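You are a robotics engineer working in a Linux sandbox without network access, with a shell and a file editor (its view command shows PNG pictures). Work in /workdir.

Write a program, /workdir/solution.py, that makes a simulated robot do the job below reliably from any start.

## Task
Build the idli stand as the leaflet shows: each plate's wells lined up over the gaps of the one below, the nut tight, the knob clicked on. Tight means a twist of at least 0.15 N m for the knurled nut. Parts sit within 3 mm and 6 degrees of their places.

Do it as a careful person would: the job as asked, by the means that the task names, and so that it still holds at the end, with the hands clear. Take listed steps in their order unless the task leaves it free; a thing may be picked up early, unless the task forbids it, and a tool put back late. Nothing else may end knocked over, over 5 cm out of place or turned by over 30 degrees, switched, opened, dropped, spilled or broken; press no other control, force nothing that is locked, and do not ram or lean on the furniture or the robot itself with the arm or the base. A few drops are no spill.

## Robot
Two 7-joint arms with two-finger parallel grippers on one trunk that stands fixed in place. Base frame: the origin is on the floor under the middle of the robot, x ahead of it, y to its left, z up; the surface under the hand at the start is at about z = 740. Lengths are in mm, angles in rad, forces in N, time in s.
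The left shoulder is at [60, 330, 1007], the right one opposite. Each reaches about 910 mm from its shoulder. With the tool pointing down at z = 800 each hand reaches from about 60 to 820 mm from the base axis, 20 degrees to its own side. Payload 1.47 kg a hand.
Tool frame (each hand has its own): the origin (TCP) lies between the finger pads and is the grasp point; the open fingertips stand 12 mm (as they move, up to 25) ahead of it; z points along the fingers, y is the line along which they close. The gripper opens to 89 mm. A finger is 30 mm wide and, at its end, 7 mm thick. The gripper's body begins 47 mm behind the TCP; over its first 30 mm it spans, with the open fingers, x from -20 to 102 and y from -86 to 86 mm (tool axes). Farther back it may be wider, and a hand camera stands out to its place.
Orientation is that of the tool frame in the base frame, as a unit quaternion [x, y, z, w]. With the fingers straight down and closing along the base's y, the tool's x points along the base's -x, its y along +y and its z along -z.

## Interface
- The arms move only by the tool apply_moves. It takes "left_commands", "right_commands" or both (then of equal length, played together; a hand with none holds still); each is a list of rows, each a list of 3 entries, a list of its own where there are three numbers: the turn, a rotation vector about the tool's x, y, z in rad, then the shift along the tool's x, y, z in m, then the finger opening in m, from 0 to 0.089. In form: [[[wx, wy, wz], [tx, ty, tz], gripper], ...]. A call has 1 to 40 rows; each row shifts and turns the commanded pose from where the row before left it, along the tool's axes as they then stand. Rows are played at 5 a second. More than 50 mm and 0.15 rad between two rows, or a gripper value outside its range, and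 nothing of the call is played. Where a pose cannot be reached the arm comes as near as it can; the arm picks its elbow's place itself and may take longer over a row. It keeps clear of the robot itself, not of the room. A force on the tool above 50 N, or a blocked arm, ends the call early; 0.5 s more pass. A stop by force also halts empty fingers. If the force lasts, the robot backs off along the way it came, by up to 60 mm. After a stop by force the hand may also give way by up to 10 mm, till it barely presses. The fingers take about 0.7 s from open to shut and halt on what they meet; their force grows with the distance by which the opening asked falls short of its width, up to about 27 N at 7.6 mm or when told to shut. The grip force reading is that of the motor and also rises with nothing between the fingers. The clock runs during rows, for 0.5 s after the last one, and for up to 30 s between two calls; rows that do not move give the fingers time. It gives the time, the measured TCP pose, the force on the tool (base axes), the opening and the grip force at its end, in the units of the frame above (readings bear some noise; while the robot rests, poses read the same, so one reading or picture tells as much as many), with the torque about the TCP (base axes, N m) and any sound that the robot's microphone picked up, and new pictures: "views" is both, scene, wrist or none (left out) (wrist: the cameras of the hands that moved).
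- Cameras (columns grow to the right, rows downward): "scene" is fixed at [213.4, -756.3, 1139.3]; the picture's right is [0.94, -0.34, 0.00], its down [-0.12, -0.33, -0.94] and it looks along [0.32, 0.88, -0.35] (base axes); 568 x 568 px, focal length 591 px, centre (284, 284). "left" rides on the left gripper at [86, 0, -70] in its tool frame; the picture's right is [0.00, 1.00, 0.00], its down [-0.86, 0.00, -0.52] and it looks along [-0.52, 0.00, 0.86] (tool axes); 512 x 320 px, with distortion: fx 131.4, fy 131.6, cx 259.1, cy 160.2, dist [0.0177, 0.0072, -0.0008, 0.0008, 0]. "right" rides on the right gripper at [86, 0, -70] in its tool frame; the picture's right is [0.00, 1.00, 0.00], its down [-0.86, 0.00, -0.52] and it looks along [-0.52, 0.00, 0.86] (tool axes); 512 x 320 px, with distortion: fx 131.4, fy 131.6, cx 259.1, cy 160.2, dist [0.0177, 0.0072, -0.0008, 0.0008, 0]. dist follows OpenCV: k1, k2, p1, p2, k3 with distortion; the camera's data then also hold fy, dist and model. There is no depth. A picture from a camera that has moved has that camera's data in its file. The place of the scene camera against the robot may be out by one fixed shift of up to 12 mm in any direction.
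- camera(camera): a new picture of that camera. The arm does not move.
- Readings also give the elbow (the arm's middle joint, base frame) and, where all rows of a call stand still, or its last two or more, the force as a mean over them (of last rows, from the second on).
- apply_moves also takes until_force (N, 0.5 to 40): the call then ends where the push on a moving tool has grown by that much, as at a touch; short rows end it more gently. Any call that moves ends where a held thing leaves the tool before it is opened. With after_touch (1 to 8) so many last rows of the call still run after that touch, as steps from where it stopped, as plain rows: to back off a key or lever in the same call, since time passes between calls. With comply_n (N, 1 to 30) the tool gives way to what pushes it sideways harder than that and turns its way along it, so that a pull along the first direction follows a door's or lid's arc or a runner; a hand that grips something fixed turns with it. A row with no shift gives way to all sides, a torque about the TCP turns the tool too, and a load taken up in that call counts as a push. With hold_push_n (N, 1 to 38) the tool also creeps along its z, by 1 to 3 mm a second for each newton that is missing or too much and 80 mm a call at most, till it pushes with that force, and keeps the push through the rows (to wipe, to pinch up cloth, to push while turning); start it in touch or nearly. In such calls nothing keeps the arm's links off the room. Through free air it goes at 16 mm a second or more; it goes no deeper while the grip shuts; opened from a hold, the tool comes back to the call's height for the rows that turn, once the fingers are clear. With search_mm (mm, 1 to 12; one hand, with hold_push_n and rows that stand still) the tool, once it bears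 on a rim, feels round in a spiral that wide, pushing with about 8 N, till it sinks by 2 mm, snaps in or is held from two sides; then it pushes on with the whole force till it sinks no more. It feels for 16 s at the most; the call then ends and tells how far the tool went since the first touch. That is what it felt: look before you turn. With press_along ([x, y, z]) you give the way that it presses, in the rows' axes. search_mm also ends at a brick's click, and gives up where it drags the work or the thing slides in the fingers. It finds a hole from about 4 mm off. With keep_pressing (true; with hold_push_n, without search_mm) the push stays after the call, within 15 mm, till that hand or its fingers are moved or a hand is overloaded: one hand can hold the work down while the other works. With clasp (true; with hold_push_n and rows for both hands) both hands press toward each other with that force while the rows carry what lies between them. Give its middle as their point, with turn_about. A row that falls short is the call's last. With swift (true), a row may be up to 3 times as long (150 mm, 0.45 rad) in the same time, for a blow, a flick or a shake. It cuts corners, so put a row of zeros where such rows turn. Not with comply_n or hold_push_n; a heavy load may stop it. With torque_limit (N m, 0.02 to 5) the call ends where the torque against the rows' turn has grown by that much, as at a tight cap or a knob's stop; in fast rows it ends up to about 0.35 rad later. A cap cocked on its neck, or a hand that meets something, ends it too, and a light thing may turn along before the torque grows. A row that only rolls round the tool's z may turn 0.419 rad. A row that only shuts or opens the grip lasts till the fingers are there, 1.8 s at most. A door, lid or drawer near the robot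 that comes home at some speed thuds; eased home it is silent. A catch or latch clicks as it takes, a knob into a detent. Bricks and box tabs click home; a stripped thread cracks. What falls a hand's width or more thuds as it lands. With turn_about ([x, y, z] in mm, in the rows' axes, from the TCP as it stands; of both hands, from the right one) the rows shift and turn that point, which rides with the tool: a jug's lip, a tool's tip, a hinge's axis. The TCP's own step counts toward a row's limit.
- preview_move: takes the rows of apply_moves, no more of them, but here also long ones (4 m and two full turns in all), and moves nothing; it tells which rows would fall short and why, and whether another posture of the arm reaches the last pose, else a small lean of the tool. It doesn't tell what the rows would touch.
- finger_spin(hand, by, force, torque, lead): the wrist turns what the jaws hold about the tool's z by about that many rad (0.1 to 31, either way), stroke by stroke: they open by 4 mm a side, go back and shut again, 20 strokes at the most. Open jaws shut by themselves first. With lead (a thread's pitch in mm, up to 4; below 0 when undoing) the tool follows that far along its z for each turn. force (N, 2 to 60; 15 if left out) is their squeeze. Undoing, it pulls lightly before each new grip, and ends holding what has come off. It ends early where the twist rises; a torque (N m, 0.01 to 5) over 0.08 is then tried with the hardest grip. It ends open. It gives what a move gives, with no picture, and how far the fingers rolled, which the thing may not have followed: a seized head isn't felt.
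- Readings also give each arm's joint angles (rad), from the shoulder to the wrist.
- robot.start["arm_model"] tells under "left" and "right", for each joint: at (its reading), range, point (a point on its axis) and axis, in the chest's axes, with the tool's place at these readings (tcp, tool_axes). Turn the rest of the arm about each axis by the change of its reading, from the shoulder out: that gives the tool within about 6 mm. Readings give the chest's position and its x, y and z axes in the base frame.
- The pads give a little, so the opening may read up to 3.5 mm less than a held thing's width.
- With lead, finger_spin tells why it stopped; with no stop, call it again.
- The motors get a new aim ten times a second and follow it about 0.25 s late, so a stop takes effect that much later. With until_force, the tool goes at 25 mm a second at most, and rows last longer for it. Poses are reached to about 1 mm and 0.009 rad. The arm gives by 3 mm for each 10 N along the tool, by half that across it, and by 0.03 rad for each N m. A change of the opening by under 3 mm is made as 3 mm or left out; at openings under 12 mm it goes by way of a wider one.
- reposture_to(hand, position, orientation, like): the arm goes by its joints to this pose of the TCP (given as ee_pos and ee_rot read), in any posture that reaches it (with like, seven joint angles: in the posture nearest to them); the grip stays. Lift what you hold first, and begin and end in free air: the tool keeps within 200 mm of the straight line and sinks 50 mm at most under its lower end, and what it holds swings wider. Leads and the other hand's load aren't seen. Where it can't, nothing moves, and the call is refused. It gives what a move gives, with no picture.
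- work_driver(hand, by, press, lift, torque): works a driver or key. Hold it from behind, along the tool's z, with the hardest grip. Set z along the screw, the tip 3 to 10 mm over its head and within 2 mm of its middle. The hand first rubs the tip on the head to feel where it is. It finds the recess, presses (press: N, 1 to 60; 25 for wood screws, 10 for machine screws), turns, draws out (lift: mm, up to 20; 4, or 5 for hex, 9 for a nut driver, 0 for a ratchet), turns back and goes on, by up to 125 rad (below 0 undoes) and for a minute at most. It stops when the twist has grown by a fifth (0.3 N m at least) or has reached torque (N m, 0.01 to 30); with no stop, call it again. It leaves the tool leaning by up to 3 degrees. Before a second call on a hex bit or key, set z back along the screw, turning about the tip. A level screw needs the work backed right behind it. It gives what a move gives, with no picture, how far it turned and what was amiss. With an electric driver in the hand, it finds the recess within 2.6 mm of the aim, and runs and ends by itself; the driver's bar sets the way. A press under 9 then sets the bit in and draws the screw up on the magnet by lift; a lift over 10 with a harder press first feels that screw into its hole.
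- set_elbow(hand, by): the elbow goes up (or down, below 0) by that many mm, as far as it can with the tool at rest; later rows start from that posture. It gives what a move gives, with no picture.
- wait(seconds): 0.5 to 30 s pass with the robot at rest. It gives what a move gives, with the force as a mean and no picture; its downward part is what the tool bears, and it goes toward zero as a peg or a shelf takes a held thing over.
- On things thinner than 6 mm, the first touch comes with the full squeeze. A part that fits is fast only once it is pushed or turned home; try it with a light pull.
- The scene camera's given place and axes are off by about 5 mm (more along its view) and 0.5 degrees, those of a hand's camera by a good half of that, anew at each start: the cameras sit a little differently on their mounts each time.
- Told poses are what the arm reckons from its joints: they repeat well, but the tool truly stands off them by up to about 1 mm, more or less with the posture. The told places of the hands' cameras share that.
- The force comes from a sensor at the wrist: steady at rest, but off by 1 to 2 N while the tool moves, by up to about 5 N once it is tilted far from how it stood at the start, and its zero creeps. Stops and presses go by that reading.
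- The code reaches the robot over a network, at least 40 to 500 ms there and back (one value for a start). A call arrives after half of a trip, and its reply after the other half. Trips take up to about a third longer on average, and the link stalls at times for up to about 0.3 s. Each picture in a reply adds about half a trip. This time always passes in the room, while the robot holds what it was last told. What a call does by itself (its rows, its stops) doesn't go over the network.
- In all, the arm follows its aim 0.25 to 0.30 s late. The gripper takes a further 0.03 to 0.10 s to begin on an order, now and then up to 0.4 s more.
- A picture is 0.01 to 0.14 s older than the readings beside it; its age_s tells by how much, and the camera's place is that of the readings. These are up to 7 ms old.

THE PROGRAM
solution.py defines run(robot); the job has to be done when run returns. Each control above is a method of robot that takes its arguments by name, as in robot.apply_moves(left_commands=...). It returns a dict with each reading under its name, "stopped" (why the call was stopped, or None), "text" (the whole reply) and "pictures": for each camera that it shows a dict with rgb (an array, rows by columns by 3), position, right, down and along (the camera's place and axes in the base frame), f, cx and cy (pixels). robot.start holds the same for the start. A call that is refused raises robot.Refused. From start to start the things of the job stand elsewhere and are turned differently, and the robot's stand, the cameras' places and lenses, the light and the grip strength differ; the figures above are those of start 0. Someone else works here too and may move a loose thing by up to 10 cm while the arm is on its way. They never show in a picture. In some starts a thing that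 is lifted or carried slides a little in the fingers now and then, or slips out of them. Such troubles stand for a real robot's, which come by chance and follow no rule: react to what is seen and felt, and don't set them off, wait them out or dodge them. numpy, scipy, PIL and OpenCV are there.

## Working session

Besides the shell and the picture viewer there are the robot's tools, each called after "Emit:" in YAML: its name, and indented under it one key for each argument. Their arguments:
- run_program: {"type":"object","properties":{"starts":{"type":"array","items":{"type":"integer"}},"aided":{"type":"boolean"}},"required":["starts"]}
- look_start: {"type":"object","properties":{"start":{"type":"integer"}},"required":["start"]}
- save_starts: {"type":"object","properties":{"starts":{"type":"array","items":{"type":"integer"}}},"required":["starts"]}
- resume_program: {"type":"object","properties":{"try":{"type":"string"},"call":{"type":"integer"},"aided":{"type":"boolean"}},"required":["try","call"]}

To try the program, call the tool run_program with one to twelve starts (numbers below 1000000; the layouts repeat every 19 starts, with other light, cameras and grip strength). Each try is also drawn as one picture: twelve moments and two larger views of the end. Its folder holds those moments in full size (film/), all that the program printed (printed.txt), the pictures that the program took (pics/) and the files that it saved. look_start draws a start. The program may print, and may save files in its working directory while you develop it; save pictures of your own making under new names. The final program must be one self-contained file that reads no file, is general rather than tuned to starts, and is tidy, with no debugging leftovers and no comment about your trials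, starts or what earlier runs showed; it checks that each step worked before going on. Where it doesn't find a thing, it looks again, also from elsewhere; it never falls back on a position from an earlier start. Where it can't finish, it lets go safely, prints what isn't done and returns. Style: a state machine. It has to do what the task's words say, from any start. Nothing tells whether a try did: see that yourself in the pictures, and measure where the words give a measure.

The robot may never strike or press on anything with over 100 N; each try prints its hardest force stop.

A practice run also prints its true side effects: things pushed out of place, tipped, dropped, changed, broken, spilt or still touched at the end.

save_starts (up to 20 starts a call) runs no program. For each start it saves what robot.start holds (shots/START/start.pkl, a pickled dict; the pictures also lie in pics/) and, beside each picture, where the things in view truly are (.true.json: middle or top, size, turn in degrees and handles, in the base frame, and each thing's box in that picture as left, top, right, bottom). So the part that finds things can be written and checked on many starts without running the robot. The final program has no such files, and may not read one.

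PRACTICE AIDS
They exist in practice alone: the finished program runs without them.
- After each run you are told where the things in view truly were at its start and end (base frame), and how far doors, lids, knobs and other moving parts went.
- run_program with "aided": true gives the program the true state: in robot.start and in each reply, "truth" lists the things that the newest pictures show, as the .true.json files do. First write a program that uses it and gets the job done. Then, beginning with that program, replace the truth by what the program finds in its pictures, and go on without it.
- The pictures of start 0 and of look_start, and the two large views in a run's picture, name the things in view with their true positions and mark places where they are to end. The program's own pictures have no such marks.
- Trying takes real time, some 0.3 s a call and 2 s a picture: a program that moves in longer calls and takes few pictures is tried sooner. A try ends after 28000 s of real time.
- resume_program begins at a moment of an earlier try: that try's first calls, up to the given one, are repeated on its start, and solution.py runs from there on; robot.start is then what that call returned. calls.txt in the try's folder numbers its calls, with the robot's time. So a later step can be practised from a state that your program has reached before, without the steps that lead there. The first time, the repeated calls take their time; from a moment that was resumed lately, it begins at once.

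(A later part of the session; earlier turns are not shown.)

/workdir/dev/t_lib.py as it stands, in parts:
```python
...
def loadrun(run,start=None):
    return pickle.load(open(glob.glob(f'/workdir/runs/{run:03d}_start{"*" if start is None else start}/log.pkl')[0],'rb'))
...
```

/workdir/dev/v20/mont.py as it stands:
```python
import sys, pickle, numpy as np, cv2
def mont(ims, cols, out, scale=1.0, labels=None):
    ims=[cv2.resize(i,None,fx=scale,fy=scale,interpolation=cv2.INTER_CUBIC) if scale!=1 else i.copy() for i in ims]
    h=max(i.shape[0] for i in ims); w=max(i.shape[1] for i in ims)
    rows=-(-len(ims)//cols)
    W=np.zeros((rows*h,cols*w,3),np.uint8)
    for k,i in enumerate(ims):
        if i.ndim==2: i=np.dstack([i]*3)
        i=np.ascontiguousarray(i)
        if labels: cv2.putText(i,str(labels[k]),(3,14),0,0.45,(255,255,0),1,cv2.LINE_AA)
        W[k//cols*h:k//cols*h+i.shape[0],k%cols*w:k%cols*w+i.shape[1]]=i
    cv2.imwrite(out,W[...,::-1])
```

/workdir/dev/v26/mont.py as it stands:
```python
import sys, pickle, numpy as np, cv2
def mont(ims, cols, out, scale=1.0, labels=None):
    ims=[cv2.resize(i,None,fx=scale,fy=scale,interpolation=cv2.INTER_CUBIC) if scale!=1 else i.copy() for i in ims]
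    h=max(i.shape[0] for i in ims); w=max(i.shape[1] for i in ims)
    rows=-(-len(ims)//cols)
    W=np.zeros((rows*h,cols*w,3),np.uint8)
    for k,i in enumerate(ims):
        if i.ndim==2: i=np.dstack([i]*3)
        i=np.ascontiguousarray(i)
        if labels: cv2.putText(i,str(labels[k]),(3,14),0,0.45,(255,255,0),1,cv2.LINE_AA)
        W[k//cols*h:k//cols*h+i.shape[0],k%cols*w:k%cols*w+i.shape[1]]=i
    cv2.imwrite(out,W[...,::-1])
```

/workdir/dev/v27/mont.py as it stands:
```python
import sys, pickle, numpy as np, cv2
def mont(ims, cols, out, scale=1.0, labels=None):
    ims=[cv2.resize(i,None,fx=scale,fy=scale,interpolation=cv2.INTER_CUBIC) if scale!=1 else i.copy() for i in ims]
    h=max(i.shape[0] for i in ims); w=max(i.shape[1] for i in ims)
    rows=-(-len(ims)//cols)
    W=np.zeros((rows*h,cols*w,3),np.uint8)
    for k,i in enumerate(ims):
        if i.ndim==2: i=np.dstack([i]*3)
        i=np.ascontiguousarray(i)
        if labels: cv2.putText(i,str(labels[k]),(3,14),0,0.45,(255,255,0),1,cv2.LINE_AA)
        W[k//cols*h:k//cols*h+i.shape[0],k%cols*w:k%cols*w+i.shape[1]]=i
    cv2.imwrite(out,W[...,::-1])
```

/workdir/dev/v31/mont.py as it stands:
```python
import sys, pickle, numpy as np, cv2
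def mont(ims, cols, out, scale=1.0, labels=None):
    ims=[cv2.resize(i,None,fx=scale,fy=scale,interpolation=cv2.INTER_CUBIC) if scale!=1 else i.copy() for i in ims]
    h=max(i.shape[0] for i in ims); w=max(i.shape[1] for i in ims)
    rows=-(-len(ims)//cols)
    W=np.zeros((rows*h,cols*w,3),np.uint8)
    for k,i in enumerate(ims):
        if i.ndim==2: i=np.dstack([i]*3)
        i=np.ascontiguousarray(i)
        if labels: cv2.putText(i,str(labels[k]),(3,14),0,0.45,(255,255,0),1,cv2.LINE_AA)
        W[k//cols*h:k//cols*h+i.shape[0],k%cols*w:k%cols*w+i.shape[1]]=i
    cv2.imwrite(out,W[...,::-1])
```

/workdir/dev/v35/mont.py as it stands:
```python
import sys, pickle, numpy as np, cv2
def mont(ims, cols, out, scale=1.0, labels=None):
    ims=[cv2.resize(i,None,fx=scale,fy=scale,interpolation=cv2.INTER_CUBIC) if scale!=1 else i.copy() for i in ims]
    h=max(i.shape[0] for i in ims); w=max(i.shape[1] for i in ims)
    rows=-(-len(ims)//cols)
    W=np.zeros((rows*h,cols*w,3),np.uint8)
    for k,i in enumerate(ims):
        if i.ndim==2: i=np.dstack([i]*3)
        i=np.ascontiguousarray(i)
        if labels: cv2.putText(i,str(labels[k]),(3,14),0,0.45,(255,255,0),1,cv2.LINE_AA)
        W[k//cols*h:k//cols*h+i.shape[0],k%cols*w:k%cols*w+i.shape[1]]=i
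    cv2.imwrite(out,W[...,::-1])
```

Emit:
run_program:
  starts: [171,172,175,178,174]

```text
start 171: the program ran to its end; ended at 347 s after 167 calls; force stops 0; side effects: none; picture: runs/037_start171/film.png
truly, at the start (base frame, mm): idli stand foot middle [568.0, 110.0, 832.0], turned -73.0 degrees; idli plate middle [443.0, 461.0, 759.0], turned 100.0 degrees; brass spacer middle [636.0, 512.0, 755.0], turned 145.0 degrees; idli plate middle [443.0, 289.0, 759.0], turned 165.0 degrees; brass spacer middle [585.0, 250.0, 759.0], turned 90.0 degrees; idli plate middle [597.0, 375.0, 759.0], turned 130.0 degrees; brass spacer middle [645.0, 250.0, 759.0], turned 90.0 degrees; idli plate middle [443.0, -69.0, 759.0], turned -170.0 degrees; brass spacer middle [585.0, -30.0, 759.0], turned 90.0 degrees; idli plate middle [443.0, -241.0, 759.0], turned 115.0 degrees; brass spacer middle [565.0, -286.0, 755.0], turned -50.0 degrees; drip hood middle [597.0, -155.0, 759.0], turned 90.0 degrees; knurled nut middle [645.0, -30.0, 755.0], turned 90.0 degrees; black lifting knob middle [645.0, -280.0, 764.0], turned 90.0 degrees; hood board middle [520.0, -155.0, 749.0], turned -90.0 degrees; plate board middle [520.0, 375.0, 749.0], turned -90.0 degrees
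truly, at the end (base frame, mm): idli stand foot middle [568.0, 110.0, 832.0], turned -73.0 degrees; idli plate middle [443.0, 461.0, 759.0], turned 100.0 degrees; idli plate middle [443.0, 289.0, 759.0], turned 165.0 degrees; brass spacer middle [568.0, 109.0, 784.0], turned 98.0 degrees; idli plate middle [597.0, 375.0, 759.0], turned 130.0 degrees; idli plate middle [568.0, 109.0, 767.0], turned -166.0 degrees; brass spacer middle [571.0, -13.0, 758.0], turned 43.0 degrees; idli plate middle [443.0, -241.0, 759.0], turned 115.0 degrees; brass spacer middle [565.0, -286.0, 755.0], turned -50.0 degrees; drip hood middle [597.0, -155.0, 759.0], turned 90.0 degrees; knurled nut middle [645.0, -30.0, 755.0], turned 90.0 degrees; black lifting knob middle [645.0, -280.0, 764.0], turned 90.0 degrees; idli stand leaflet middle [812.0, 65.0, 873.0], turned -93.0 degrees; plate board middle [520.0, 375.0, 749.0], turned -90.0 degrees; hood board middle [520.0, -155.0, 749.0], turned -90.0 degrees; folded orange t-shirt middle [535.0, -695.0, 771.0], turned -89.0 degrees
p 150 the spacer has left the fingers

start 172: the program ran to its end; ended at 287 s after 114 calls; force stops 0; side effects: none; picture: runs/037_start172/film.png
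truly, at the start (base frame, mm): idli stand foot middle [482.0, 54.0, 832.0], turned -116.0 degrees; idli plate middle [393.0, 411.0, 759.0], turned 100.0 degrees; brass spacer middle [500.0, 459.0, 755.0], turned 169.0 degrees; idli plate middle [393.0, 239.0, 759.0], turned 165.0 degrees; brass spacer middle [535.0, 200.0, 759.0], turned 90.0 degrees; idli plate middle [547.0, 325.0, 759.0], turned 130.0 degrees; brass spacer middle [595.0, 200.0, 759.0], turned 90.0 degrees; idli plate middle [376.0, -124.0, 759.0], turned -170.0 degrees; brass spacer middle [517.0, -84.0, 759.0], turned 90.0 degrees; idli plate middle [377.0, -296.0, 759.0], turned 115.0 degrees; brass spacer middle [519.0, -334.0, 759.0], turned 90.0 degrees; drip hood middle [530.0, -209.0, 759.0], turned 90.0 degrees; knurled nut middle [577.0, -83.0, 755.0], turned 90.0 degrees; black lifting knob middle [579.0, -333.0, 764.0], turned 90.0 degrees; hood board middle [453.0, -209.0, 749.0], turned -90.0 degrees; plate board middle [470.0, 325.0, 749.0], turned -90.0 degrees
truly, at the end (base frame, mm): idli stand foot middle [483.0, 54.0, 832.0], turned -116.0 degrees; idli plate middle [393.0, 411.0, 759.0], turned 100.0 degrees; brass spacer middle [500.0, 459.0, 755.0], turned 169.0 degrees; idli plate middle [483.0, 55.0, 767.0], turned 150.0 degrees; brass spacer middle [535.0, 200.0, 759.0], turned 90.0 degrees; idli plate middle [547.0, 325.0, 759.0], turned 130.0 degrees; brass spacer middle [595.0, 200.0, 759.0], turned 90.0 degrees; idli plate middle [376.0, -124.0, 759.0], turned -170.0 degrees; brass spacer middle [483.0, 54.0, 784.0], turned 92.0 degrees; idli plate middle [377.0, -296.0, 759.0], turned 115.0 degrees; brass spacer middle [519.0, -334.0, 759.0], turned 90.0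 degrees; drip hood middle [530.0, -209.0, 759.0], turned 90.0 degrees; knurled nut middle [577.0, -83.0, 755.0], turned 90.0 degrees; black lifting knob middle [579.0, -333.0, 764.0], turned 90.0 degrees; idli stand leaflet middle [760.0, 4.0, 873.0], turned -89.0 degrees; hood board middle [453.0, -209.0, 749.0], turned -90.0 degrees
p 175 s 175

start 175: the program ran to its end; ended at 361 s after 171 calls; force stops 0; side effects: none; picture: runs/037_start175/film.png
truly, at the start (base frame, mm): idli stand foot middle [571.0, 112.0, 832.0], turned -103.0 degrees; idli plate middle [493.0, 461.0, 759.0], turned 100.0 degrees; brass spacer middle [672.0, 535.0, 755.0], turned 15.0 degrees; idli plate middle [493.0, 289.0, 759.0], turned 165.0 degrees; brass spacer middle [635.0, 250.0, 759.0], turned 90.0 degrees; idli plate middle [647.0, 375.0, 759.0], turned 130.0 degrees; brass spacer middle [695.0, 250.0, 759.0], turned 90.0 degrees; idli plate middle [486.0, -71.0, 759.0], turned -171.0 degrees; brass spacer middle [628.0, -34.0, 759.0], turned 89.0 degrees; idli plate middle [482.0, -243.0, 759.0], turned 114.0 degrees; brass spacer middle [748.0, -197.0, 746.0], turned 180.0 degrees; drip hood middle [638.0, -160.0, 759.0], turned 89.0 degrees; knurled nut middle [805.0, -170.0, 746.0], turned -10.0 degrees; black lifting knob middle [675.0, -267.0, 764.0], turned 43.0 degrees; plate board middle [570.0, 375.0, 749.0], turned -90.0 degrees; idli stand leaflet middle [840.0, 110.0, 873.0], turned -90.0 degrees
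truly, at the end (base frame, mm): idli stand foot middle [573.0, 112.0, 832.0], turned -103.0 degrees; idli plate middle [493.0, 461.0, 759.0], turned 100.0 degrees; idli plate middle [493.0, 289.0, 759.0], turned 165.0 degrees; brass spacer middle [573.0, 111.0, 784.0], turned 83.0 degrees; idli plate middle [647.0, 375.0, 759.0], turned 130.0 degrees; brass spacer middle [695.0, 250.0, 759.0], turned 90.0 degrees; idli plate middle [573.0, 111.0, 767.0], turned -165.0 degrees; brass spacer middle [656.0, 55.0, 749.0], turned 78.0 degrees; idli plate middle [482.0, -243.0, 759.0], turned 114.0 degrees; brass spacer middle [748.0, -197.0, 746.0], turned 180.0 degrees; drip hood middle [638.0, -160.0, 759.0], turned 89.0 degrees; knurled nut middle [805.0, -170.0, 746.0], turned -10.0 degrees; black lifting knob middle [675.0, -268.0, 764.0], turned 43.0 degrees; plate board middle [570.0, 375.0, 749.0], turned -90.0 degrees; idli stand leaflet middle [840.0, 110.0, 873.0], turned -90.0 degrees; hood board middle [561.0, -158.0, 749.0], turned -91.0 degrees
p 189 s 190 the spacer is not where it was seen

start 178: the program ran to its end; ended at 548 s after 239 calls; force stops 0; side effects: none; picture: runs/037_start178/film.png
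truly, at the start (base frame, mm): idli stand foot middle [524.0, 162.0, 832.0], turned -92.0 degrees; idli plate middle [443.0, 511.0, 759.0], turned 100.0 degrees; brass spacer middle [633.0, 577.0, 755.0], turned -11.0 degrees; idli plate middle [443.0, 339.0, 759.0], turned 165.0 degrees; brass spacer middle [585.0, 300.0, 759.0], turned 90.0 degrees; idli plate middle [597.0, 425.0, 759.0], turned 130.0 degrees; brass spacer middle [645.0, 300.0, 759.0], turned 90.0 degrees; idli plate middle [443.0, -19.0, 759.0], turned -170.0 degrees; brass spacer middle [585.0, 20.0, 759.0], turned 90.0 degrees; idli plate middle [443.0, -191.0, 759.0], turned 115.0 degrees; brass spacer middle [585.0, -230.0, 759.0], turned 90.0 degrees; drip hood middle [597.0, -105.0, 759.0], turned 90.0 degrees; knurled nut middle [645.0, 20.0, 755.0], turned 90.0 degrees; black lifting knob middle [692.0, -218.0, 755.0], turned 122.0 degrees; plate board middle [520.0, 425.0, 749.0], turned -90.0 degrees; hood board middle [520.0, -105.0, 749.0], turned -90.0 degrees
truly, at the end (base frame, mm): idli stand foot middle [523.0, 162.0, 832.0], turned -92.0 degrees; idli plate middle [443.0, 511.0, 759.0], turned 100.0 degrees; brass spacer middle [633.0, 577.0, 755.0], turned -11.0 degrees; idli plate middle [443.0, 339.0, 759.0], turned 165.0 degrees; brass spacer middle [523.0, 163.0, 784.0], turned 82.0 degrees; idli plate middle [597.0, 425.0, 759.0], turned 130.0 degrees; brass spacer middle [645.0, 300.0, 759.0], turned 90.0 degrees; idli plate middle [523.0, 163.0, 767.0], turned -165.0 degrees; brass spacer middle [443.0, -26.0, 758.0], turned 180.0 degrees; idli plate middle [443.0, -191.0, 759.0], turned 115.0 degrees; brass spacer middle [585.0, -230.0, 759.0], turned 90.0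 degrees; drip hood middle [597.0, -105.0, 759.0], turned 90.0 degrees; knurled nut middle [645.0, 20.0, 755.0], turned 90.0 degrees; black lifting knob middle [692.0, -218.0, 755.0], turned 122.0 degrees; plate board middle [520.0, 425.0, 749.0], turned -90.0 degrees; idli stand leaflet middle [795.0, 189.0, 873.0], turned -90.0 degrees
p 202 s 202 the spacer is not where it was seen

start 174: the program ran to its end; ended at 265 s after 106 calls; force stops 0; side effects: none; picture: runs/037_start174/film.png
truly, at the start (base frame, mm): idli stand foot middle [633.0, 64.0, 832.0], turned 90.0 degrees; idli plate middle [543.0, 411.0, 759.0], turned 100.0 degrees; brass spacer middle [714.0, 465.0, 755.0], turned -105.0 degrees; idli plate middle [543.0, 239.0, 759.0], turned 165.0 degrees; brass spacer middle [690.0, 184.0, 757.0], turned 35.0 degrees; idli plate middle [697.0, 325.0, 759.0], turned 130.0 degrees; brass spacer middle [745.0, 200.0, 759.0], turned 90.0 degrees; idli plate middle [542.0, -124.0, 759.0], turned -170.0 degrees; brass spacer middle [881.0, -223.0, 746.0], turned -89.0 degrees; idli plate middle [543.0, -296.0, 759.0], turned 115.0 degrees; brass spacer middle [683.0, -317.0, 755.0], turned -149.0 degrees; drip hood middle [697.0, -210.0, 759.0], turned 90.0 degrees; knurled nut middle [744.0, -85.0, 755.0], turned 90.0 degrees; black lifting knob middle [745.0, -335.0, 764.0], turned 90.0 degrees; hood board middle [620.0, -210.0, 749.0], turned -90.0 degrees; plate board middle [620.0, 325.0, 749.0], turned -90.0 degrees
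truly, at the end (base frame, mm): idli stand foot middle [632.0, 65.0, 832.0], turned 90.0 degrees; idli plate middle [543.0, 411.0, 759.0], turned 100.0 degrees; idli plate middle [543.0, 239.0, 759.0], turned 165.0 degrees; brass spacer middle [690.0, 184.0, 757.0], turned 35.0 degrees; brass spacer middle [633.0, 65.0, 784.0], turned 120.0 degrees; idli plate middle [632.0, 66.0, 767.0], turned -164.0 degrees; brass spacer middle [881.0, -223.0, 746.0], turned -89.0 degrees; idli plate middle [543.0, -296.0, 759.0], turned 115.0 degrees; brass spacer middle [683.0, -317.0, 755.0], turned -149.0 degrees; drip hood middle [697.0, -210.0, 759.0], turned 90.0 degrees; knurled nut middle [744.0, -85.0, 755.0], turned 90.0 degrees; black lifting knob middle [745.0, -335.0, 764.0], turned 90.0 degrees; plate board middle [620.0, 325.0, 749.0], turned -90.0 degrees; idli stand leaflet middle [907.0, 29.0, 873.0], turned -92.0 degrees; hood board middle [620.0, -210.0, 749.0], turned -90.0 degrees
p 214 s 215
```

```bash
cd /workdir/dev; export OMP_NUM_THREADS=1; sed -n '/^\[12 .*grasp open 33.7/,$p' ../runs/035_start174/trace.txt | cut -c1-150 | head -60; cat > t_tmp.py <<'EOF'
from t_lib import *
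L=loadrun(35,174)
for e in L[784:826]+L[841:851]+L[938:]:
    c='left' if ('left_commands' in e['kw'] or e['kw'].get('hand')=='left') else 'right'
    print(e['call'],e['tag'],e['name'][:5],c[0],'t%.0f'%e['clock'],np.round(e[c+'_ee_pos'],1),'o',e[c+'_opening'],'F',e[c+'_wrist_force'],'M',e[c+'_moment'][2],(e.get('stopped') or '')[:40],e.get('heard') or '')
EOF
python3 t_tmp.py
```

```text
[12 t2117 c841 cpu0] grasp open 33.7
     held [-0.   0.  -0.2] 0.0 deg [61.]
!! INJECT knob 149 of 145
!! carry: the knob has left the fingers
[12 t2131 c846 cpu0] recover 
!! regrip: the knob is not on the rod
[12 t2139 c850 cpu0] recover 
     stand [631.4  67.6] yaw 0.0 57
     stand [631.4  67.7] yaw 0.0 57
     stand [839.1 -81.2] yaw 0.0 20
[12 t2230 c899 cpu4] survey [631.4  67.7] k(500,17)
[12 t2230 c899 cpu2] choose knob right [500.4  17.5 755.5] cost 0.61 
     part [501.6  17.6 769. ] tilt 180 [67. 69.]
[12 t2247 c905 cpu7] approach 
[12 t2247 c905 cpu6] choose knob right [501.6  17.6 753.5] cost 0.86 STAGE
     part [501.8  17.6 769. ] tilt 180 [66. 68.]
     part [501.9  17.6 769.1] tilt 180 [67. 68. 62.]
[12 t2279 c911 cpu16] approach 
     held [0.  0.  0.3] 0.0 deg [66.]
[12 t2298 c916 cpu0] grasp open 33.7
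     feel True [ 541.3 -123.   764.9] dF [0.  0.4 0.8]
[12 t2312 c921 cpu0] set_down 
[12 t2312 c921 cpu1] choose knob right [ 530.4 -112.1  764.8] cost 0.93 
     part [ 543.2 -124.5  767.1] tilt 96 [75. 75.]
     part [ 542.7 -124.2  767.1] tilt 96 [71. 70. 69.]
[12 t2341 c931 cpu13] approach 
     held [0. 0. 1.] 0.0 deg [63.]
[12 t2358 c936 cpu0] grasp open 33.2
     held [-0.   0.   0.1] 0.0 deg [66.]
     held [ 0. -0. -0.] 0.0 deg [65.]
     stand [631.2  68.2] yaw 0.0 66
[12 t2369 c939 cpu0] carry 
     feel False [631.4  68.1 915.9] dF [ 0.  -0.2  0.3]
[12 t2381 c944 cpu0] thread [631.4  68.1 915.9] 
     feel True [631.8  68.  912.4] dF [0.1 0.1 0.8]
[12 t2384 c945 cpu0] seat [631.8  68.  912.4] 
     feel True [631.8  67.6 911.3] dF [-0.5 -0.1  0. ]
[12 t2390 c947 cpu0] click [631.7  67.3 911.3] 
     stand [631.3  68.7] yaw 0.0 71
[13 t2394 c949 cpu0] release 
[13 t2394 c949 cpu0] choose 
!! The idli stand is built.
[13 t2398 c951 cpu0] finish 
784 seat apply r t1850 [616.9  67.1 929.1] o 26.0 F [-0.2, -0.3, 0.0] M 0.02 stopped in row 9 (right hand): the force 
785 release apply r t1851 [617.1  67.3 929.6] o 42.3 F [0.5, -0.4, 0.3] M 0.06  
786 release apply r t1854 [581.4  67.3 977.8] o 42.3 F [-0.2, 0.0, 0.1] M 0.03  
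787 screw apply r t1856 [ 557.7   67.4 1009.8] o 42.3 F [-0.1, -0.2, 0.5] M 0.02  
788 screw apply r t1857 [ 557.6   67.2 1009.5] o 42.3 F [0.2, 0.2, 0.3] M 0.02  
789 screw repos r t1859 [ 554.8 -268.5 1050.6] o 42.3 F [-0.1, 0.2, 0.0] M 0.01  
790 screw repos r t1861 [ 379.5 -480.4 1049.7] o 42.3 F [0.2, 0.1, 0.4] M 0.02  
791 screw repos l t1863 [ 466.2  380.4 1100.5] o 33.7 F [-0.3, 0.3, 0.4] M 0.04  
792 screw repos l t1865 [ 534.2  227.9 1081. ] o 33.7 F [-0.1, 0.0, 0.6] M 0.04  
793 screw repos l t1867 [ 552.4   58.7 1007.7] o 33.7 F [0.0, 0.6, 0.4] M 0.05  
794 screw apply l t1869 [ 552.5   58.2 1007.2] o 41.7 F [-0.1, 0.4, 0.8] M 0.03  
795 screw apply l t1871 [620.5  65.2 956.4] o 41.7 F [-0.3, 0.7, 0.7] M 0.04  
796 screw apply l t1873 [630.2  66.7 954.2] o 41.7 F [-0.3, 0.5, 0.8] M 0.04  
797 screw apply l t1874 [631.4  66.2 951. ] o 41.7 F [-0.2, 0.2, 0.6] M 0.04  
798 screw apply l t1876 [631.1  66.3 948.4] o 41.7 F [0.0, 0.5, 0.5] M 0.05  
799 screw apply l t1878 [631.   66.3 932.4] o 41.7 F [0.0, 0.2, 0.6] M 0.04  
800 screw finge l t1930 [631.8  65.8 930.2] o 42.0 F [0.1, 0.5, 0.8] M 0.03  
801 screw finge l t1990 [631.8  65.9 928.1] o 42.3 F [0.1, 0.4, 0.4] M 0.03  
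802 screw finge l t2038 [631.5  65.6 927.1] o 39.6 F [-0.1, 0.3, 0.6] M 0.04 the twist at the wrist rose to the torqu 
803 tighten apply l t2040 [631.4  65.8 924.9] o 39.6 F [0.2, 0.2, 0.5] M 0.04  
804 tighten apply l t2041 [631.4  65.8 925.1] o 26.4 F [-0.1, 0.4, 0.6] M 0.1  
805 tighten apply l t2043 [631.4  65.8 925. ] o 26.4 F [-1.8, 1.6, 5.0] M 0.15  
806 tighten apply l t2044 [631.5  65.7 925. ] o 26.4 F [-2.2, 2.0, 6.2] M 0.18  
807 tighten apply l t2046 [631.6  65.8 924.9] o 26.4 F [-2.2, 1.7, 6.0] M 0.18  
808 tighten apply l t2048 [631.7  65.7 924.9] o 26.4 F [-2.5, 2.3, 7.4] M 0.18  
809 tighten apply l t2050 [631.9  65.5 924.9] o 26.4 F [-2.8, 2.2, 8.3] M 0.19  
810 tighten apply l t2051 [632.2  65.4 924.7] o 26.9 F [-0.3, 1.2, 7.8] M 0.2  
811 tighten apply l t2053 [632.2  65.4 924.7] o 26.4 F [-1.9, 1.6, 9.4] M 0.19  
812 tighten apply l t2054 [632.2  65.3 924.6] o 26.4 F [-1.6, 1.7, 9.5] M 0.18  
813 tighten apply l t2056 [632.2  65.3 924.6] o 26.4 F [-2.5, 1.9, 10.7] M 0.19  
814 tighten apply l t2057 [631.8  65.3 924.6] o 26.4 F [2.9, -1.7, 0.4] M 0.12  
815 tighten apply l t2059 [631.4  65.4 925.3] o 41.7 F [0.1, 0.4, 0.5] M 0.03  
816 tighten apply l t2062 [631.5  65.  925.3] o 41.7 F [0.1, 0.3, 0.7] M 0.02  
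817 tighten apply l t2063 [631.7  65.2 925.3] o 27.5 F [0.4, 0.7, 0.8] M 0.01  
818 tighten apply l t2065 [632.7  64.5 925.1] o 26.9 F [-0.1, 0.8, 5.4] M 0.02  
819 tighten apply l t2067 [632.5  64.6 924.6] o 26.0 F [-1.5, 0.8, 6.7] M 0.14  
820 tighten apply l t2068 [632.4  64.4 924.4] o 26.0 F [-0.7, 0.3, 6.1] M 0.2  
821 tighten apply l t2070 [632.2  64.3 924.2] o 26.0 F [-0.6, 0.7, 7.8] M 0.29  
822 tighten apply l t2072 [632.   64.2 924.2] o 26.4 F [-2.0, 0.5, 8.2] M 0.23  
823 tighten apply l t2073 [631.7  64.4 924.2] o 26.4 F [2.1, -1.7, 0.7] M 0.1  
824 tighten apply l t2074 [631.1  65.5 925.3] o 42.3 F [0.1, 0.4, 0.5] M 0.02  
825 approach apply l t2077 [630.4  65.1 965.8] o 42.3 F [0.1, 0.2, 0.5] M 0.03  
841 grasp apply r t2117 [ 742.9 -337.1  845.5] o 33.7 F [0.2, -0.2, 0.3] M 0.05  
842 carry apply r t2123 [684.6 -71.5 998.8] o 33.7 F [0.5, 0.0, 0.1] M 0.07  
843 carry apply r t2124 [684.5 -71.4 998.6] o 33.7 F [0.4, -0.2, -0.1] M 0.06  
844 carry apply r t2128 [629.7  63.6 995.1] o 45.6 F [0.2, 0.2, 0.1] M 0.03  
845 carry apply r t2129 [629.6  63.6 995.1] o 0.0 F [0.2, 0.1, 0.4] M 0.04  
846 recover apply r t2131 [629.6  63.6 995.1] o 47.6 F [0.2, 0.2, 0.4] M 0.03  
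847 regrip apply r t2133 [628.1  63.  995.1] o 47.6 F [0.2, -0.4, 0.3] M 0.05  
848 regrip apply r t2136 [628.8  62.2 956.4] o 47.6 F [0.2, 0.2, 0.4] M 0.04  
849 regrip apply r t2138 [628.7  62.3 956.9] o 0.0 F [0.2, 0.2, 0.5] M 0.04  
850 regrip apply r t2139 [628.7  62.3 956.9] o 47.6 F [0.2, 0.2, 0.3] M 0.04  
938 carry apply r t2367 [575.9 -79.4 995.5] o 33.2 F [0.4, -0.2, 0.0] M 0.04  
939 carry apply r t2369 [630.8  54.6 995. ] o 33.2 F [0.5, -0.4, 0.1] M 0.06  
940 thread apply r t2371 [630.9  54.6 994.9] o 33.2 F [0.6, -0.5, 0.2] M 0.07  
941 thread apply r t2373 [630.9  54.8 973.5] o 33.2 F [0.7, -0.3, 0.4] M 0.08  
942 thread apply r t2374 [631.3  56.  970.3] o 33.2 F [0.7, -0.2, 0.5] M 0.08  
943 thread apply r t2376 [631.3  56.  967.3] o 33.2 F [0.7, -0.3, 0.1] M 0.09  
944 thread apply r t2381 [631.3  55.7 955.1] o 33.2 F [0.7, -0.5, 0.4] M 0.06  
945 seat apply r t2384 [631.7  55.6 951.6] o 33.2 F [0.8, -0.4, 1.2] M 0.08 stopped in row 10 (right hand): the forc 
946 click apply r t2389 [631.6  54.9 950.4] o 33.2 F [0.3, -0.5, 1.2] M 0.06 stopped in row 22 (right hand): the forc snap
947 click apply r t2390 [631.7  55.2 950.6] o 33.2 F [0.1, -2.7, -0.6] M 0.05  
948 release apply r t2391 [630.6  56.1 951. ] o 47.9 F [0.7, -0.1, 0.4] M 0.07  
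949 release apply r t2394 [630.8  20.1 999.4] o 47.9 F [0.8, 0.1, 0.2] M 0.08  
950 finish repos r t2396 [ 564.7 -296.9 1113.2] o 47.9 F [0.3, -0.2, 0.2] M 0.03  
951 finish repos r t2398 [ 380.1 -479.9 1049.7] o 47.9 F [0.6, 0.4, 0.3] M 0.0  
```

```bash
cd /workdir/dev; ls -la; wc -l m*.py; cat build.sh
```

```text
total 480
drwxr-xr-x 8 agent agent  4096 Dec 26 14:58 .
drwxr-xr-x 8 agent agent  4096 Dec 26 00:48 ..
-rw-r--r-- 1 agent agent  2382 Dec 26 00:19 base.py
-rwxr-xr-x 1 agent agent   309 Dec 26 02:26 build.sh
-rw-r--r-- 1 agent agent  1276 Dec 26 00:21 cam0.py
-rw-r--r-- 1 agent agent    70 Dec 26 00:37 d_cam.py
-rw-r--r-- 1 agent agent  1015 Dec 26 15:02 d_fall.py
-rw-r--r-- 1 agent agent  4273 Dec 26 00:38 d_job1.py
-rw-r--r-- 1 agent agent  4516 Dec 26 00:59 d_job2.py
-rw-r--r-- 1 agent agent  1432 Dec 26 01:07 d_job3.py
-rw-r--r-- 1 agent agent  3582 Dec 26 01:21 d_job4.py
-rw-r--r-- 1 agent agent  1121 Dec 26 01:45 d_job5.py
-rw-r--r-- 1 agent agent   783 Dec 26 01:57 d_job6.py
-rw-r--r-- 1 agent agent  1265 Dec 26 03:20 d_log.py
-rw-r--r-- 1 agent agent  1554 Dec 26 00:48 d_model.py
-rw-r--r-- 1 agent agent  7050 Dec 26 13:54 d_run.py
-rw-r--r-- 1 agent agent   940 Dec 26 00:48 d_util.py
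-rw-r--r-- 1 agent agent  1926 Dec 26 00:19 e1.py
-rw-r--r-- 1 agent agent  1061 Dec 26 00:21 e2.py
-rw-r--r-- 1 agent agent  2241 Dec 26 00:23 e3.py
-rw-r--r-- 1 agent agent  1733 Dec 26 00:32 e4.py
-rw-r--r-- 1 agent agent   287 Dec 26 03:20 ed.py
-rw-r--r-- 1 agent agent  1266 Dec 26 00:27 kin0.py
-rw-r--r-- 1 agent agent  3951 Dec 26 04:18 m0_head.py
-rw-r--r-- 1 agent agent  6189 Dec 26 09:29 m1_arm.py
-rw-r--r-- 1 agent agent  5521 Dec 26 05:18 m2_hand.py
-rw-r--r-- 1 agent agent 15065 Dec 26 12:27 m3_find.py
-rw-r--r-- 1 agent agent  5411 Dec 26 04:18 m3_fit.py
-rw-r--r-- 1 agent agent  7593 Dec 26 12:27 m3_shape.py
-rw-r--r-- 1 agent agent  3246 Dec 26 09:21 m3_view.py
-rw-r--r-- 1 agent agent 38282 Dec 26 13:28 m4_plan.py
-rw-r--r-- 1 agent agent 27964 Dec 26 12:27 m5_job.py
-rw-r--r-- 1 agent agent    39 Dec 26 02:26 m6_run.py
-rw-r--r-- 1 agent agent   642 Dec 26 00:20 mont.py
-rw-r--r-- 1 agent agent   664 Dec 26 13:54 resume.py
-rw-r--r-- 1 agent agent  2762 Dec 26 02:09 t_bias.py
-rw-r--r-- 1 agent agent  1473 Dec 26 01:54 t_cal.py
-rw-r--r-- 1 agent agent  3613 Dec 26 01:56 t_cal2.py
-rw-r--r-- 1 agent agent  1257 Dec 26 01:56 t_cal3.py
-rw-r--r-- 1 agent agent  1471 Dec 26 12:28 t_choose.py
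-rw-r--r-- 1 agent agent   792 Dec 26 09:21 t_clip.py
-rw-r--r-- 1 agent agent  1917 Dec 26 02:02 t_col.py
-rw-r--r-- 1 agent agent  1702 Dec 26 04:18 t_disc.py
-rw-r--r-- 1 agent agent  1395 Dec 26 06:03 t_drop.py
-rw-r--r-- 1 agent agent   915 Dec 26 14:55 t_fall.py
-rw-r--r-- 1 agent agent  1517 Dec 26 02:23 t_find.py
-rw-r--r-- 1 agent agent  1522 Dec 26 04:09 t_ground.py
-rw-r--r-- 1 agent agent   666 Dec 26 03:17 t_held.py
-rw-r--r-- 1 agent agent  1015 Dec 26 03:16 t_hold.py
-rw-r--r-- 1 agent agent  1498 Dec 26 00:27 t_ik.py
-rw-r--r-- 1 agent agent   829 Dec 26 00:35 t_k.py
-rw-r--r-- 1 agent agent   633 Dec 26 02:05 t_lay.py
-rw-r--r-- 1 agent agent  2371 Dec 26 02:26 t_lib.py
-rw-r--r-- 1 agent agent   337 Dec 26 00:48 t_log.py
-rw-r--r-- 1 agent agent   688 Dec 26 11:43 t_map.py
-rw-r--r-- 1 agent agent   580 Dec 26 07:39 t_moved.py
-rw-r--r-- 1 agent agent   562 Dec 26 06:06 t_near.py
-rw-r--r-- 1 agent agent   655 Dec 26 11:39 t_nut.py
-rw-r--r-- 1 agent agent  1787 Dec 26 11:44 t_odd.py
-rw-r--r-- 1 agent agent  2013 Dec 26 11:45 t_odd2.py
-rw-r--r-- 1 agent agent  1063 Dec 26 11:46 t_odd3.py
-rw-r--r-- 1 agent agent  1665 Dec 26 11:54 t_odd4.py
-rw-r--r-- 1 agent agent  1589 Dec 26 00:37 t_p.py
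-rw-r--r-- 1 agent agent   885 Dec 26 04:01 t_part.py
-rw-r--r-- 1 agent agent   534 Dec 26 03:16 t_pics.py
-rw-r--r-- 1 agent agent  2105 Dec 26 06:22 t_plan.py
-rw-r--r-- 1 agent agent  1164 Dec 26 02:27 t_plan2.py
-rw-r--r-- 1 agent agent   524 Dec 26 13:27 t_probes.py
-rw-r--r-- 1 agent agent  1181 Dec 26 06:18 t_rims.py
-rw-r--r-- 1 agent agent  2400 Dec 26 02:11 t_rod.py
-rw-r--r-- 1 agent agent  1642 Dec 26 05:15 t_rod2.py
-rw-r--r-- 1 agent agent  3124 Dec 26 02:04 t_shape.py
-rw-r--r-- 1 agent agent   658 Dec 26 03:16 t_show.py
-rw-r--r-- 1 agent agent   717 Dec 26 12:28 t_side.py
-rw-r--r-- 1 agent agent  1981 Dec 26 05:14 t_slip.py
-rw-r--r-- 1 agent agent  1644 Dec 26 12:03 t_small.py
-rw-r--r-- 1 agent agent  1460 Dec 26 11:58 t_smallset.py
-rw-r--r-- 1 agent agent   575 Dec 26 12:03 t_smallshow.py
-rw-r--r-- 1 agent agent   334 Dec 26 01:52 t_start.py
-rw-r--r-- 1 agent agent   563 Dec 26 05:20 t_sup.py
-rw-r--r-- 1 agent agent  2197 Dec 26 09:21 t_survey.py
-rw-r--r-- 1 agent agent   623 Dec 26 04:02 t_tight.py
-rw-r--r-- 1 agent agent   379 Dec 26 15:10 t_tmp.py
-rw-r--r-- 1 agent agent   515 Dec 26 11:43 t_top.py
-rw-r--r-- 1 agent agent   633 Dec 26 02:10 t_v.py
-rw-r--r-- 1 agent agent  1641 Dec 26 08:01 t_why.py
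-rw-r--r-- 1 agent agent   717 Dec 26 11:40 t_zoom.py
-rwxr-xr-x 1 agent agent   343 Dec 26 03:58 tr.sh
drwxr-xr-x 2 agent agent  4096 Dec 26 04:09 v18
drwxr-xr-x 2 agent agent  4096 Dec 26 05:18 v20
drwxr-xr-x 2 agent agent  4096 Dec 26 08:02 v26
drwxr-xr-x 2 agent agent  4096 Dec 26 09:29 v27
drwxr-xr-x 2 agent agent  4096 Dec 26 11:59 v31
drwxr-xr-x 2 agent agent  4096 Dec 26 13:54 v35
-rw-r--r-- 1 agent agent  2630 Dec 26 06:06 x_rims.py
   138 m0_head.py
   118 m1_arm.py
   133 m2_hand.py
   262 m3_find.py
   100 m3_fit.py
   156 m3_shape.py
    69 m3_view.py
   685 m4_plan.py
   566 m5_job.py
     4 m6_run.py
    12 mont.py
  2243 total
#!/bin/bash
# build.sh dev | final
cd /workdir/dev; M="m0_head.py m1_arm.py m3_view.py m3_fit.py m3_shape.py m3_find.py m2_hand.py m4_plan.py m5_job.py"
if [ "$1" = final ]; then cat $M m6_run.py > ../solution.py; else cat $M d_log.py ${2:-d_run.py} > ../solution.py; fi; python3 -m py_compile ../solution.py
```

```bash
cd /workdir/dev; cat m0_head.py m1_arm.py
```

```text
"""Builds the idli stand: five plates and spacers in turn, the hood, the nut and the knob.

The hand cameras survey the table, then measure each part and the rod from close by.  A part
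is taken with the fingers leaning, so that the rod passes the palm as the part goes down it.

Lengths are in mm and angles in rad.  A pose is a 4 x 4 matrix in the base frame.  The frame
of a part has its z along the bore and its origin at the lower mouth of the bore.
"""
from copy import copy
from dataclasses import dataclass, field, replace
from enum import Enum, auto
from functools import partial
from itertools import combinations, product

import cv2
import numpy as np
from scipy import ndimage
from scipy.spatial.transform import Rotation

DEG = np.pi / 180
UP = np.array([0.0, 0.0, 1.0])
SIDES = {"left": 1, "right": -1}

TABLE_Z = 740.0
BOARD_Z = TABLE_Z + 9
BOSS_Z = TABLE_Z + 26
ROD_TOP = TABLE_Z + 184
ROD_RADIUS = 3.9
FOOT_RADIUS = 58.0
LEAFLET_WIDTH, LEAFLET_HEIGHT, LEAFLET_LEAN = 420.0, 265.0, 33 * DEG


class Trouble(Exception):
    """A step did not work."""


# ------------------------------------------------------------------------------------ poses

def turn(axis, angle):
    """Rotation(s) about the x, y or z axis."""
    angle = np.asarray(angle, float)
    i, j = {"x": (1, 2), "y": (2, 0), "z": (0, 1)}[axis]
    out = np.tile(np.eye(4), angle.shape + (1, 1))
    out[..., i, i] = out[..., j, j] = np.cos(angle)
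    out[..., j, i] = np.sin(angle)
    out[..., i, j] = -np.sin(angle)
    return out


def shift(x, y, z):
    out = np.eye(4)
    out[:3, 3] = x, y, z
    return out


def twist(step):
    """The pose for a shift (three numbers) and a rotation vector (three more)."""
    out = shift(*step[:3])
    out[:3, :3] = Rotation.from_rotvec(step[3:]).as_matrix()
    return out


def apply(pose, points):
    return np.asarray(points) @ np.swapaxes(pose[..., :3, :3], -1, -2) + pose[..., None, :3, 3]


def placed(pose, position):
    out = pose.copy()
    out[:3, 3] = position
    return out


def moved(pose, offset):
    return placed(pose, pose[:3, 3] + offset)


def unit(vectors):
    return vectors / np.maximum(np.linalg.norm(vectors, axis=-1, keepdims=True), 1e-9)


def heading(angle):
    return np.array([np.cos(angle), np.sin(angle), 0.0])


def bearing(vector):
    return np.arctan2(vector[1], vector[0])


def wrap(angle, period=2 * np.pi):
    return (angle + period / 2) % period - period / 2


def tilt_of(pose):
    return np.arccos(np.clip(pose[2, 2], -1, 1))


def swing(start, end):
    """The least rotation that takes one direction into another."""
    axis = np.cross(start, end)
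    return twist(np.r_[0, 0, 0, unit(axis) * np.arctan2(np.linalg.norm(axis), np.dot(start, end))])


def levelled(pose):
    return placed(swing(pose[:3, 2], UP) @ pose, pose[:3, 3])


def yaw_of(pose):
    return bearing(levelled(pose)[:3, 0])


def apart(one, other):
    """The distance and the angle between two poses."""
    change = np.linalg.inv(one) @ other
    return np.linalg.norm(change[:3, 3]), Rotation.from_matrix(change[:3, :3]).magnitude()


def blend(start, end, count):
    """So many even steps from one pose to another, the first pose left out."""
    share = np.arange(1, count + 1)[:, None] / count
    spin = Rotation.from_matrix(start[:3, :3].T @ end[:3, :3]).as_rotvec()
    out = np.tile(np.eye(4), (count, 1, 1))
    out[:, :3, :3] = start[:3, :3] @ Rotation.from_rotvec(share * spin).as_matrix()
    out[:, :3, 3] = start[:3, 3] + share * (end[:3, 3] - start[:3, 3])
    return out


def hand_pose(facing, lean):
    """Fingers down, the camera behind them, their tips swung forward by lean."""
    return turn("z", facing) @ turn("y", np.pi - lean)


def facing_of(tool):
    return bearing(tool[:3, 1]) - np.pi / 2


def ring(radius, z, count):
    angle = np.arange(count) * 2 * np.pi / count
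    return np.stack([radius * np.cos(angle), radius * np.sin(angle), np.full(count, z)], -1)


# ------------------------------------------------------------------------------------- arms

UPPER_ARM = np.array([52.5, 0.0, 293.0])
FOREARM = np.array([-77.5, 0.0, 342.5])
WRIST_OFFSET = np.array([-76.0, 0.0, 97.0])
FLANGE_TO_TOOL = shift(0, 0, 149.8) @ turn("z", np.pi)
STRAIGHT_ELBOW = np.arctan2(UPPER_ARM[0], UPPER_ARM[2]) - np.arctan2(FOREARM[0], FOREARM[2])
FINGER_HALF_WIDTH = 15.0


def finger_reach(opening):
    """How far the fingertips stand ahead of the tool's origin."""
    return np.interp(opening, (20, 30, 40, 60, 89), (25.5, 25.2, 24.3, 21.3, 12.6))


def gripper_balls(opening):
    """Balls (x, y, z, radius) that fill out the gripper, in its own axes."""
    tip, side = finger_reach(opening), opening / 2
    balls = []
    for sign in (-1, 1):
        for x in (-11.5, 0, 11.5):
            balls += [(x, sign * (side + 3.5), tip - z, 3.5) for z in (3.5, 12)]
        balls += [(x, sign * (side + 7), tip - z, 8) for x in (-8, 8) for z in (24, 42)]
        balls += [(0, sign * (side + 38), -52, 13), (0, sign * 28, -70, 26), (0, sign * 18, -115, 36)]
    balls += [(-42, 0, -102, 19), (-42, 0, -120, 19), (88, 0, -84, 20), (60, 0, -115, 14), (0, 0, -170, 48)]
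    return np.array(balls, float)


class Kinematics:
    """The model of one arm, for many postures at a time."""

    def __init__(self, start, side):
        model = start["arm_model"][side]
        self.shoulder = np.add(start["chest position"], model["point"][0])
        self.roll = np.sign(model["axis"][0][2])
        self.limits = np.array(model["range"])
        self.limits[3] = STRAIGHT_ELBOW + 0.1, self.limits[3, 1] - 0.1

    def frames(self, q):
        """The frames of the seven joints, and the tool's pose."""
        pose, joints = shift(*self.shoulder), []
        for i, link in enumerate((None, None, None, UPPER_ARM, FOREARM, None, WRIST_OFFSET)):
            if link is not None:
                pose = pose @ shift(*link)
            pose = pose @ (turn("y", q[..., i]) if i % 2 else turn("z", self.roll * q[..., i]))
            joints.append(pose)
        return np.stack(joints, -3), pose @ FLANGE_TO_TOOL

    def jacobian(self, joints, tool):
        axes = np.where(np.arange(7)[:, None] % 2, joints[..., :3, 1], self.roll * joints[..., :3, 2])
        levers = (tool[..., None, :3, 3] - joints[..., :3, 3]) / 500
        return np.swapaxes(np.concatenate([np.cross(axes, levers), axes], -1), -1, -2)

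    def postures(self, tool, count):
        """The easiest few postures that reach a pose."""
        q7 = np.tile(np.linspace(-2.9, 2.9, 59), 2)
        hand = tool @ np.linalg.inv(FLANGE_TO_TOOL) @ turn("z", -self.roll * q7) @ shift(*-WRIST_OFFSET)
        span = hand[:, :3, 3] - self.shoulder
        upper, fore = np.linalg.norm(UPPER_ARM), np.linalg.norm(FOREARM)
        with np.errstate(invalid="ignore", divide="ignore"):
            bend = np.arccos(((span ** 2).sum(1) - upper ** 2 - fore ** 2) / (2 * upper * fore))
            q4 = bend + STRAIGHT_ELBOW
            local = unit(UPPER_ARM @ turn("y", q4)[:, :3, :3] + FOREARM)
            seen = np.einsum("nji,nj->ni", hand[:, :3, :3], unit(span))
            spread = np.arccos(local[:, 2] / np.hypot(seen[:, 0], seen[:, 2]))
        q6 = wrap(np.repeat([1, -1], len(q7) // 2) * spread - np.arctan2(seen[:, 0], seen[:, 2]))
        before = hand @ turn("y", -q6)
        seen = np.einsum("nji,nj->ni", before[:, :3, :3], span)
        q5 = wrap(np.arctan2(local[:, 1], local[:, 0]) - np.arctan2(seen[:, 1], seen[:, 0]))
        top = before @ turn("z", -q5) @ turn("y", -q4)
        q1, q3 = np.arctan2(top[:, 1, 2], top[:, 0, 2]), np.arctan2(top[:, 2, 1], -top[:, 2, 0])
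        q2 = np.arccos(np.clip(top[:, 2, 2], -1, 1))
        flip = np.abs(q1) + np.abs(q3) > np.pi
        q = np.stack([self.roll * wrap(q1 + np.pi * flip), np.where(flip, -q2, q2),
                      self.roll * wrap(q3 + np.pi * flip), q4, self.roll * q5, q6, q7], -1)
        q = q[np.isfinite(q).all(1)]
        strain, best = self.strain(q), []
        for i in np.argsort(strain):
            if strain[i] < 1 and len(best) < count and all(np.abs(q[i] - b).max() > 0.4 for b in best):
                best.append(q[i])
        return best

    def follow(self, q, paths):
        """The postures along tool paths when the joints move least, and each path's worst miss."""
        track, miss = [], np.zeros(len(q))
        for goal in np.swapaxes(paths, 0, 1):
            for _ in range(5):
                joints, tool = self.frames(q)
                spin = np.cross(tool[:, :3, :3], goal[:, :3, :3], axis=1).sum(2) / 2
                error = np.hstack([(goal[:, :3, 3] - tool[:, :3, 3]) / 500, spin])
                if np.abs(error).max() < 1e-3:
                    break
                jac = self.jacobian(joints, tool)
                pull = np.linalg.solve(jac @ np.swapaxes(jac, 1, 2) + 1e-4 * np.eye(6), error[..., None])
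                q = np.clip(q + (jac * pull).sum(1), *self.limits.T)
            track.append(q)
            miss = np.maximum(miss, np.linalg.norm(error, axis=1))
        return np.stack(track, 1), miss

    def strain(self, q):
        """About 0 in an easy posture; 1 at a joint's end, a singularity or a low elbow."""
        joints, tool = self.frames(q)
        margin = np.minimum(q - self.limits[:, 0], self.limits[:, 1] - q).min(-1)
        jac = self.jacobian(joints, tool)
        weakest = np.sqrt(np.abs(np.linalg.eigvalsh(jac @ np.swapaxes(jac, -1, -2))[..., 0]))
        span = unit(joints[..., 4, :3, 3] - self.shoulder)
        upright = (unit(np.cross(span, joints[..., 3, :3, 3] - self.shoulder)) * unit(np.cross(span, UP))).sum(-1)
        return (np.maximum(0, (0.5 - margin) / 0.46) ** 2 + np.maximum(0, (0.2 - weakest) / 0.17) ** 2
                + 0.8 * (1 - upright))

    def link_balls(self, q):
        """The middles of balls of radius 65 that fill out the forearm and the wrist."""
        joints, _ = self.frames(q)
        elbow, wrist, flange = (joints[..., i, :3, 3] for i in (3, 4, 6))
        return np.stack([elbow, flange, (wrist + flange) / 2]
                        + [wrist + share * (elbow - wrist) for share in (0, 0.2, 0.4, 0.7)], -2)
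```

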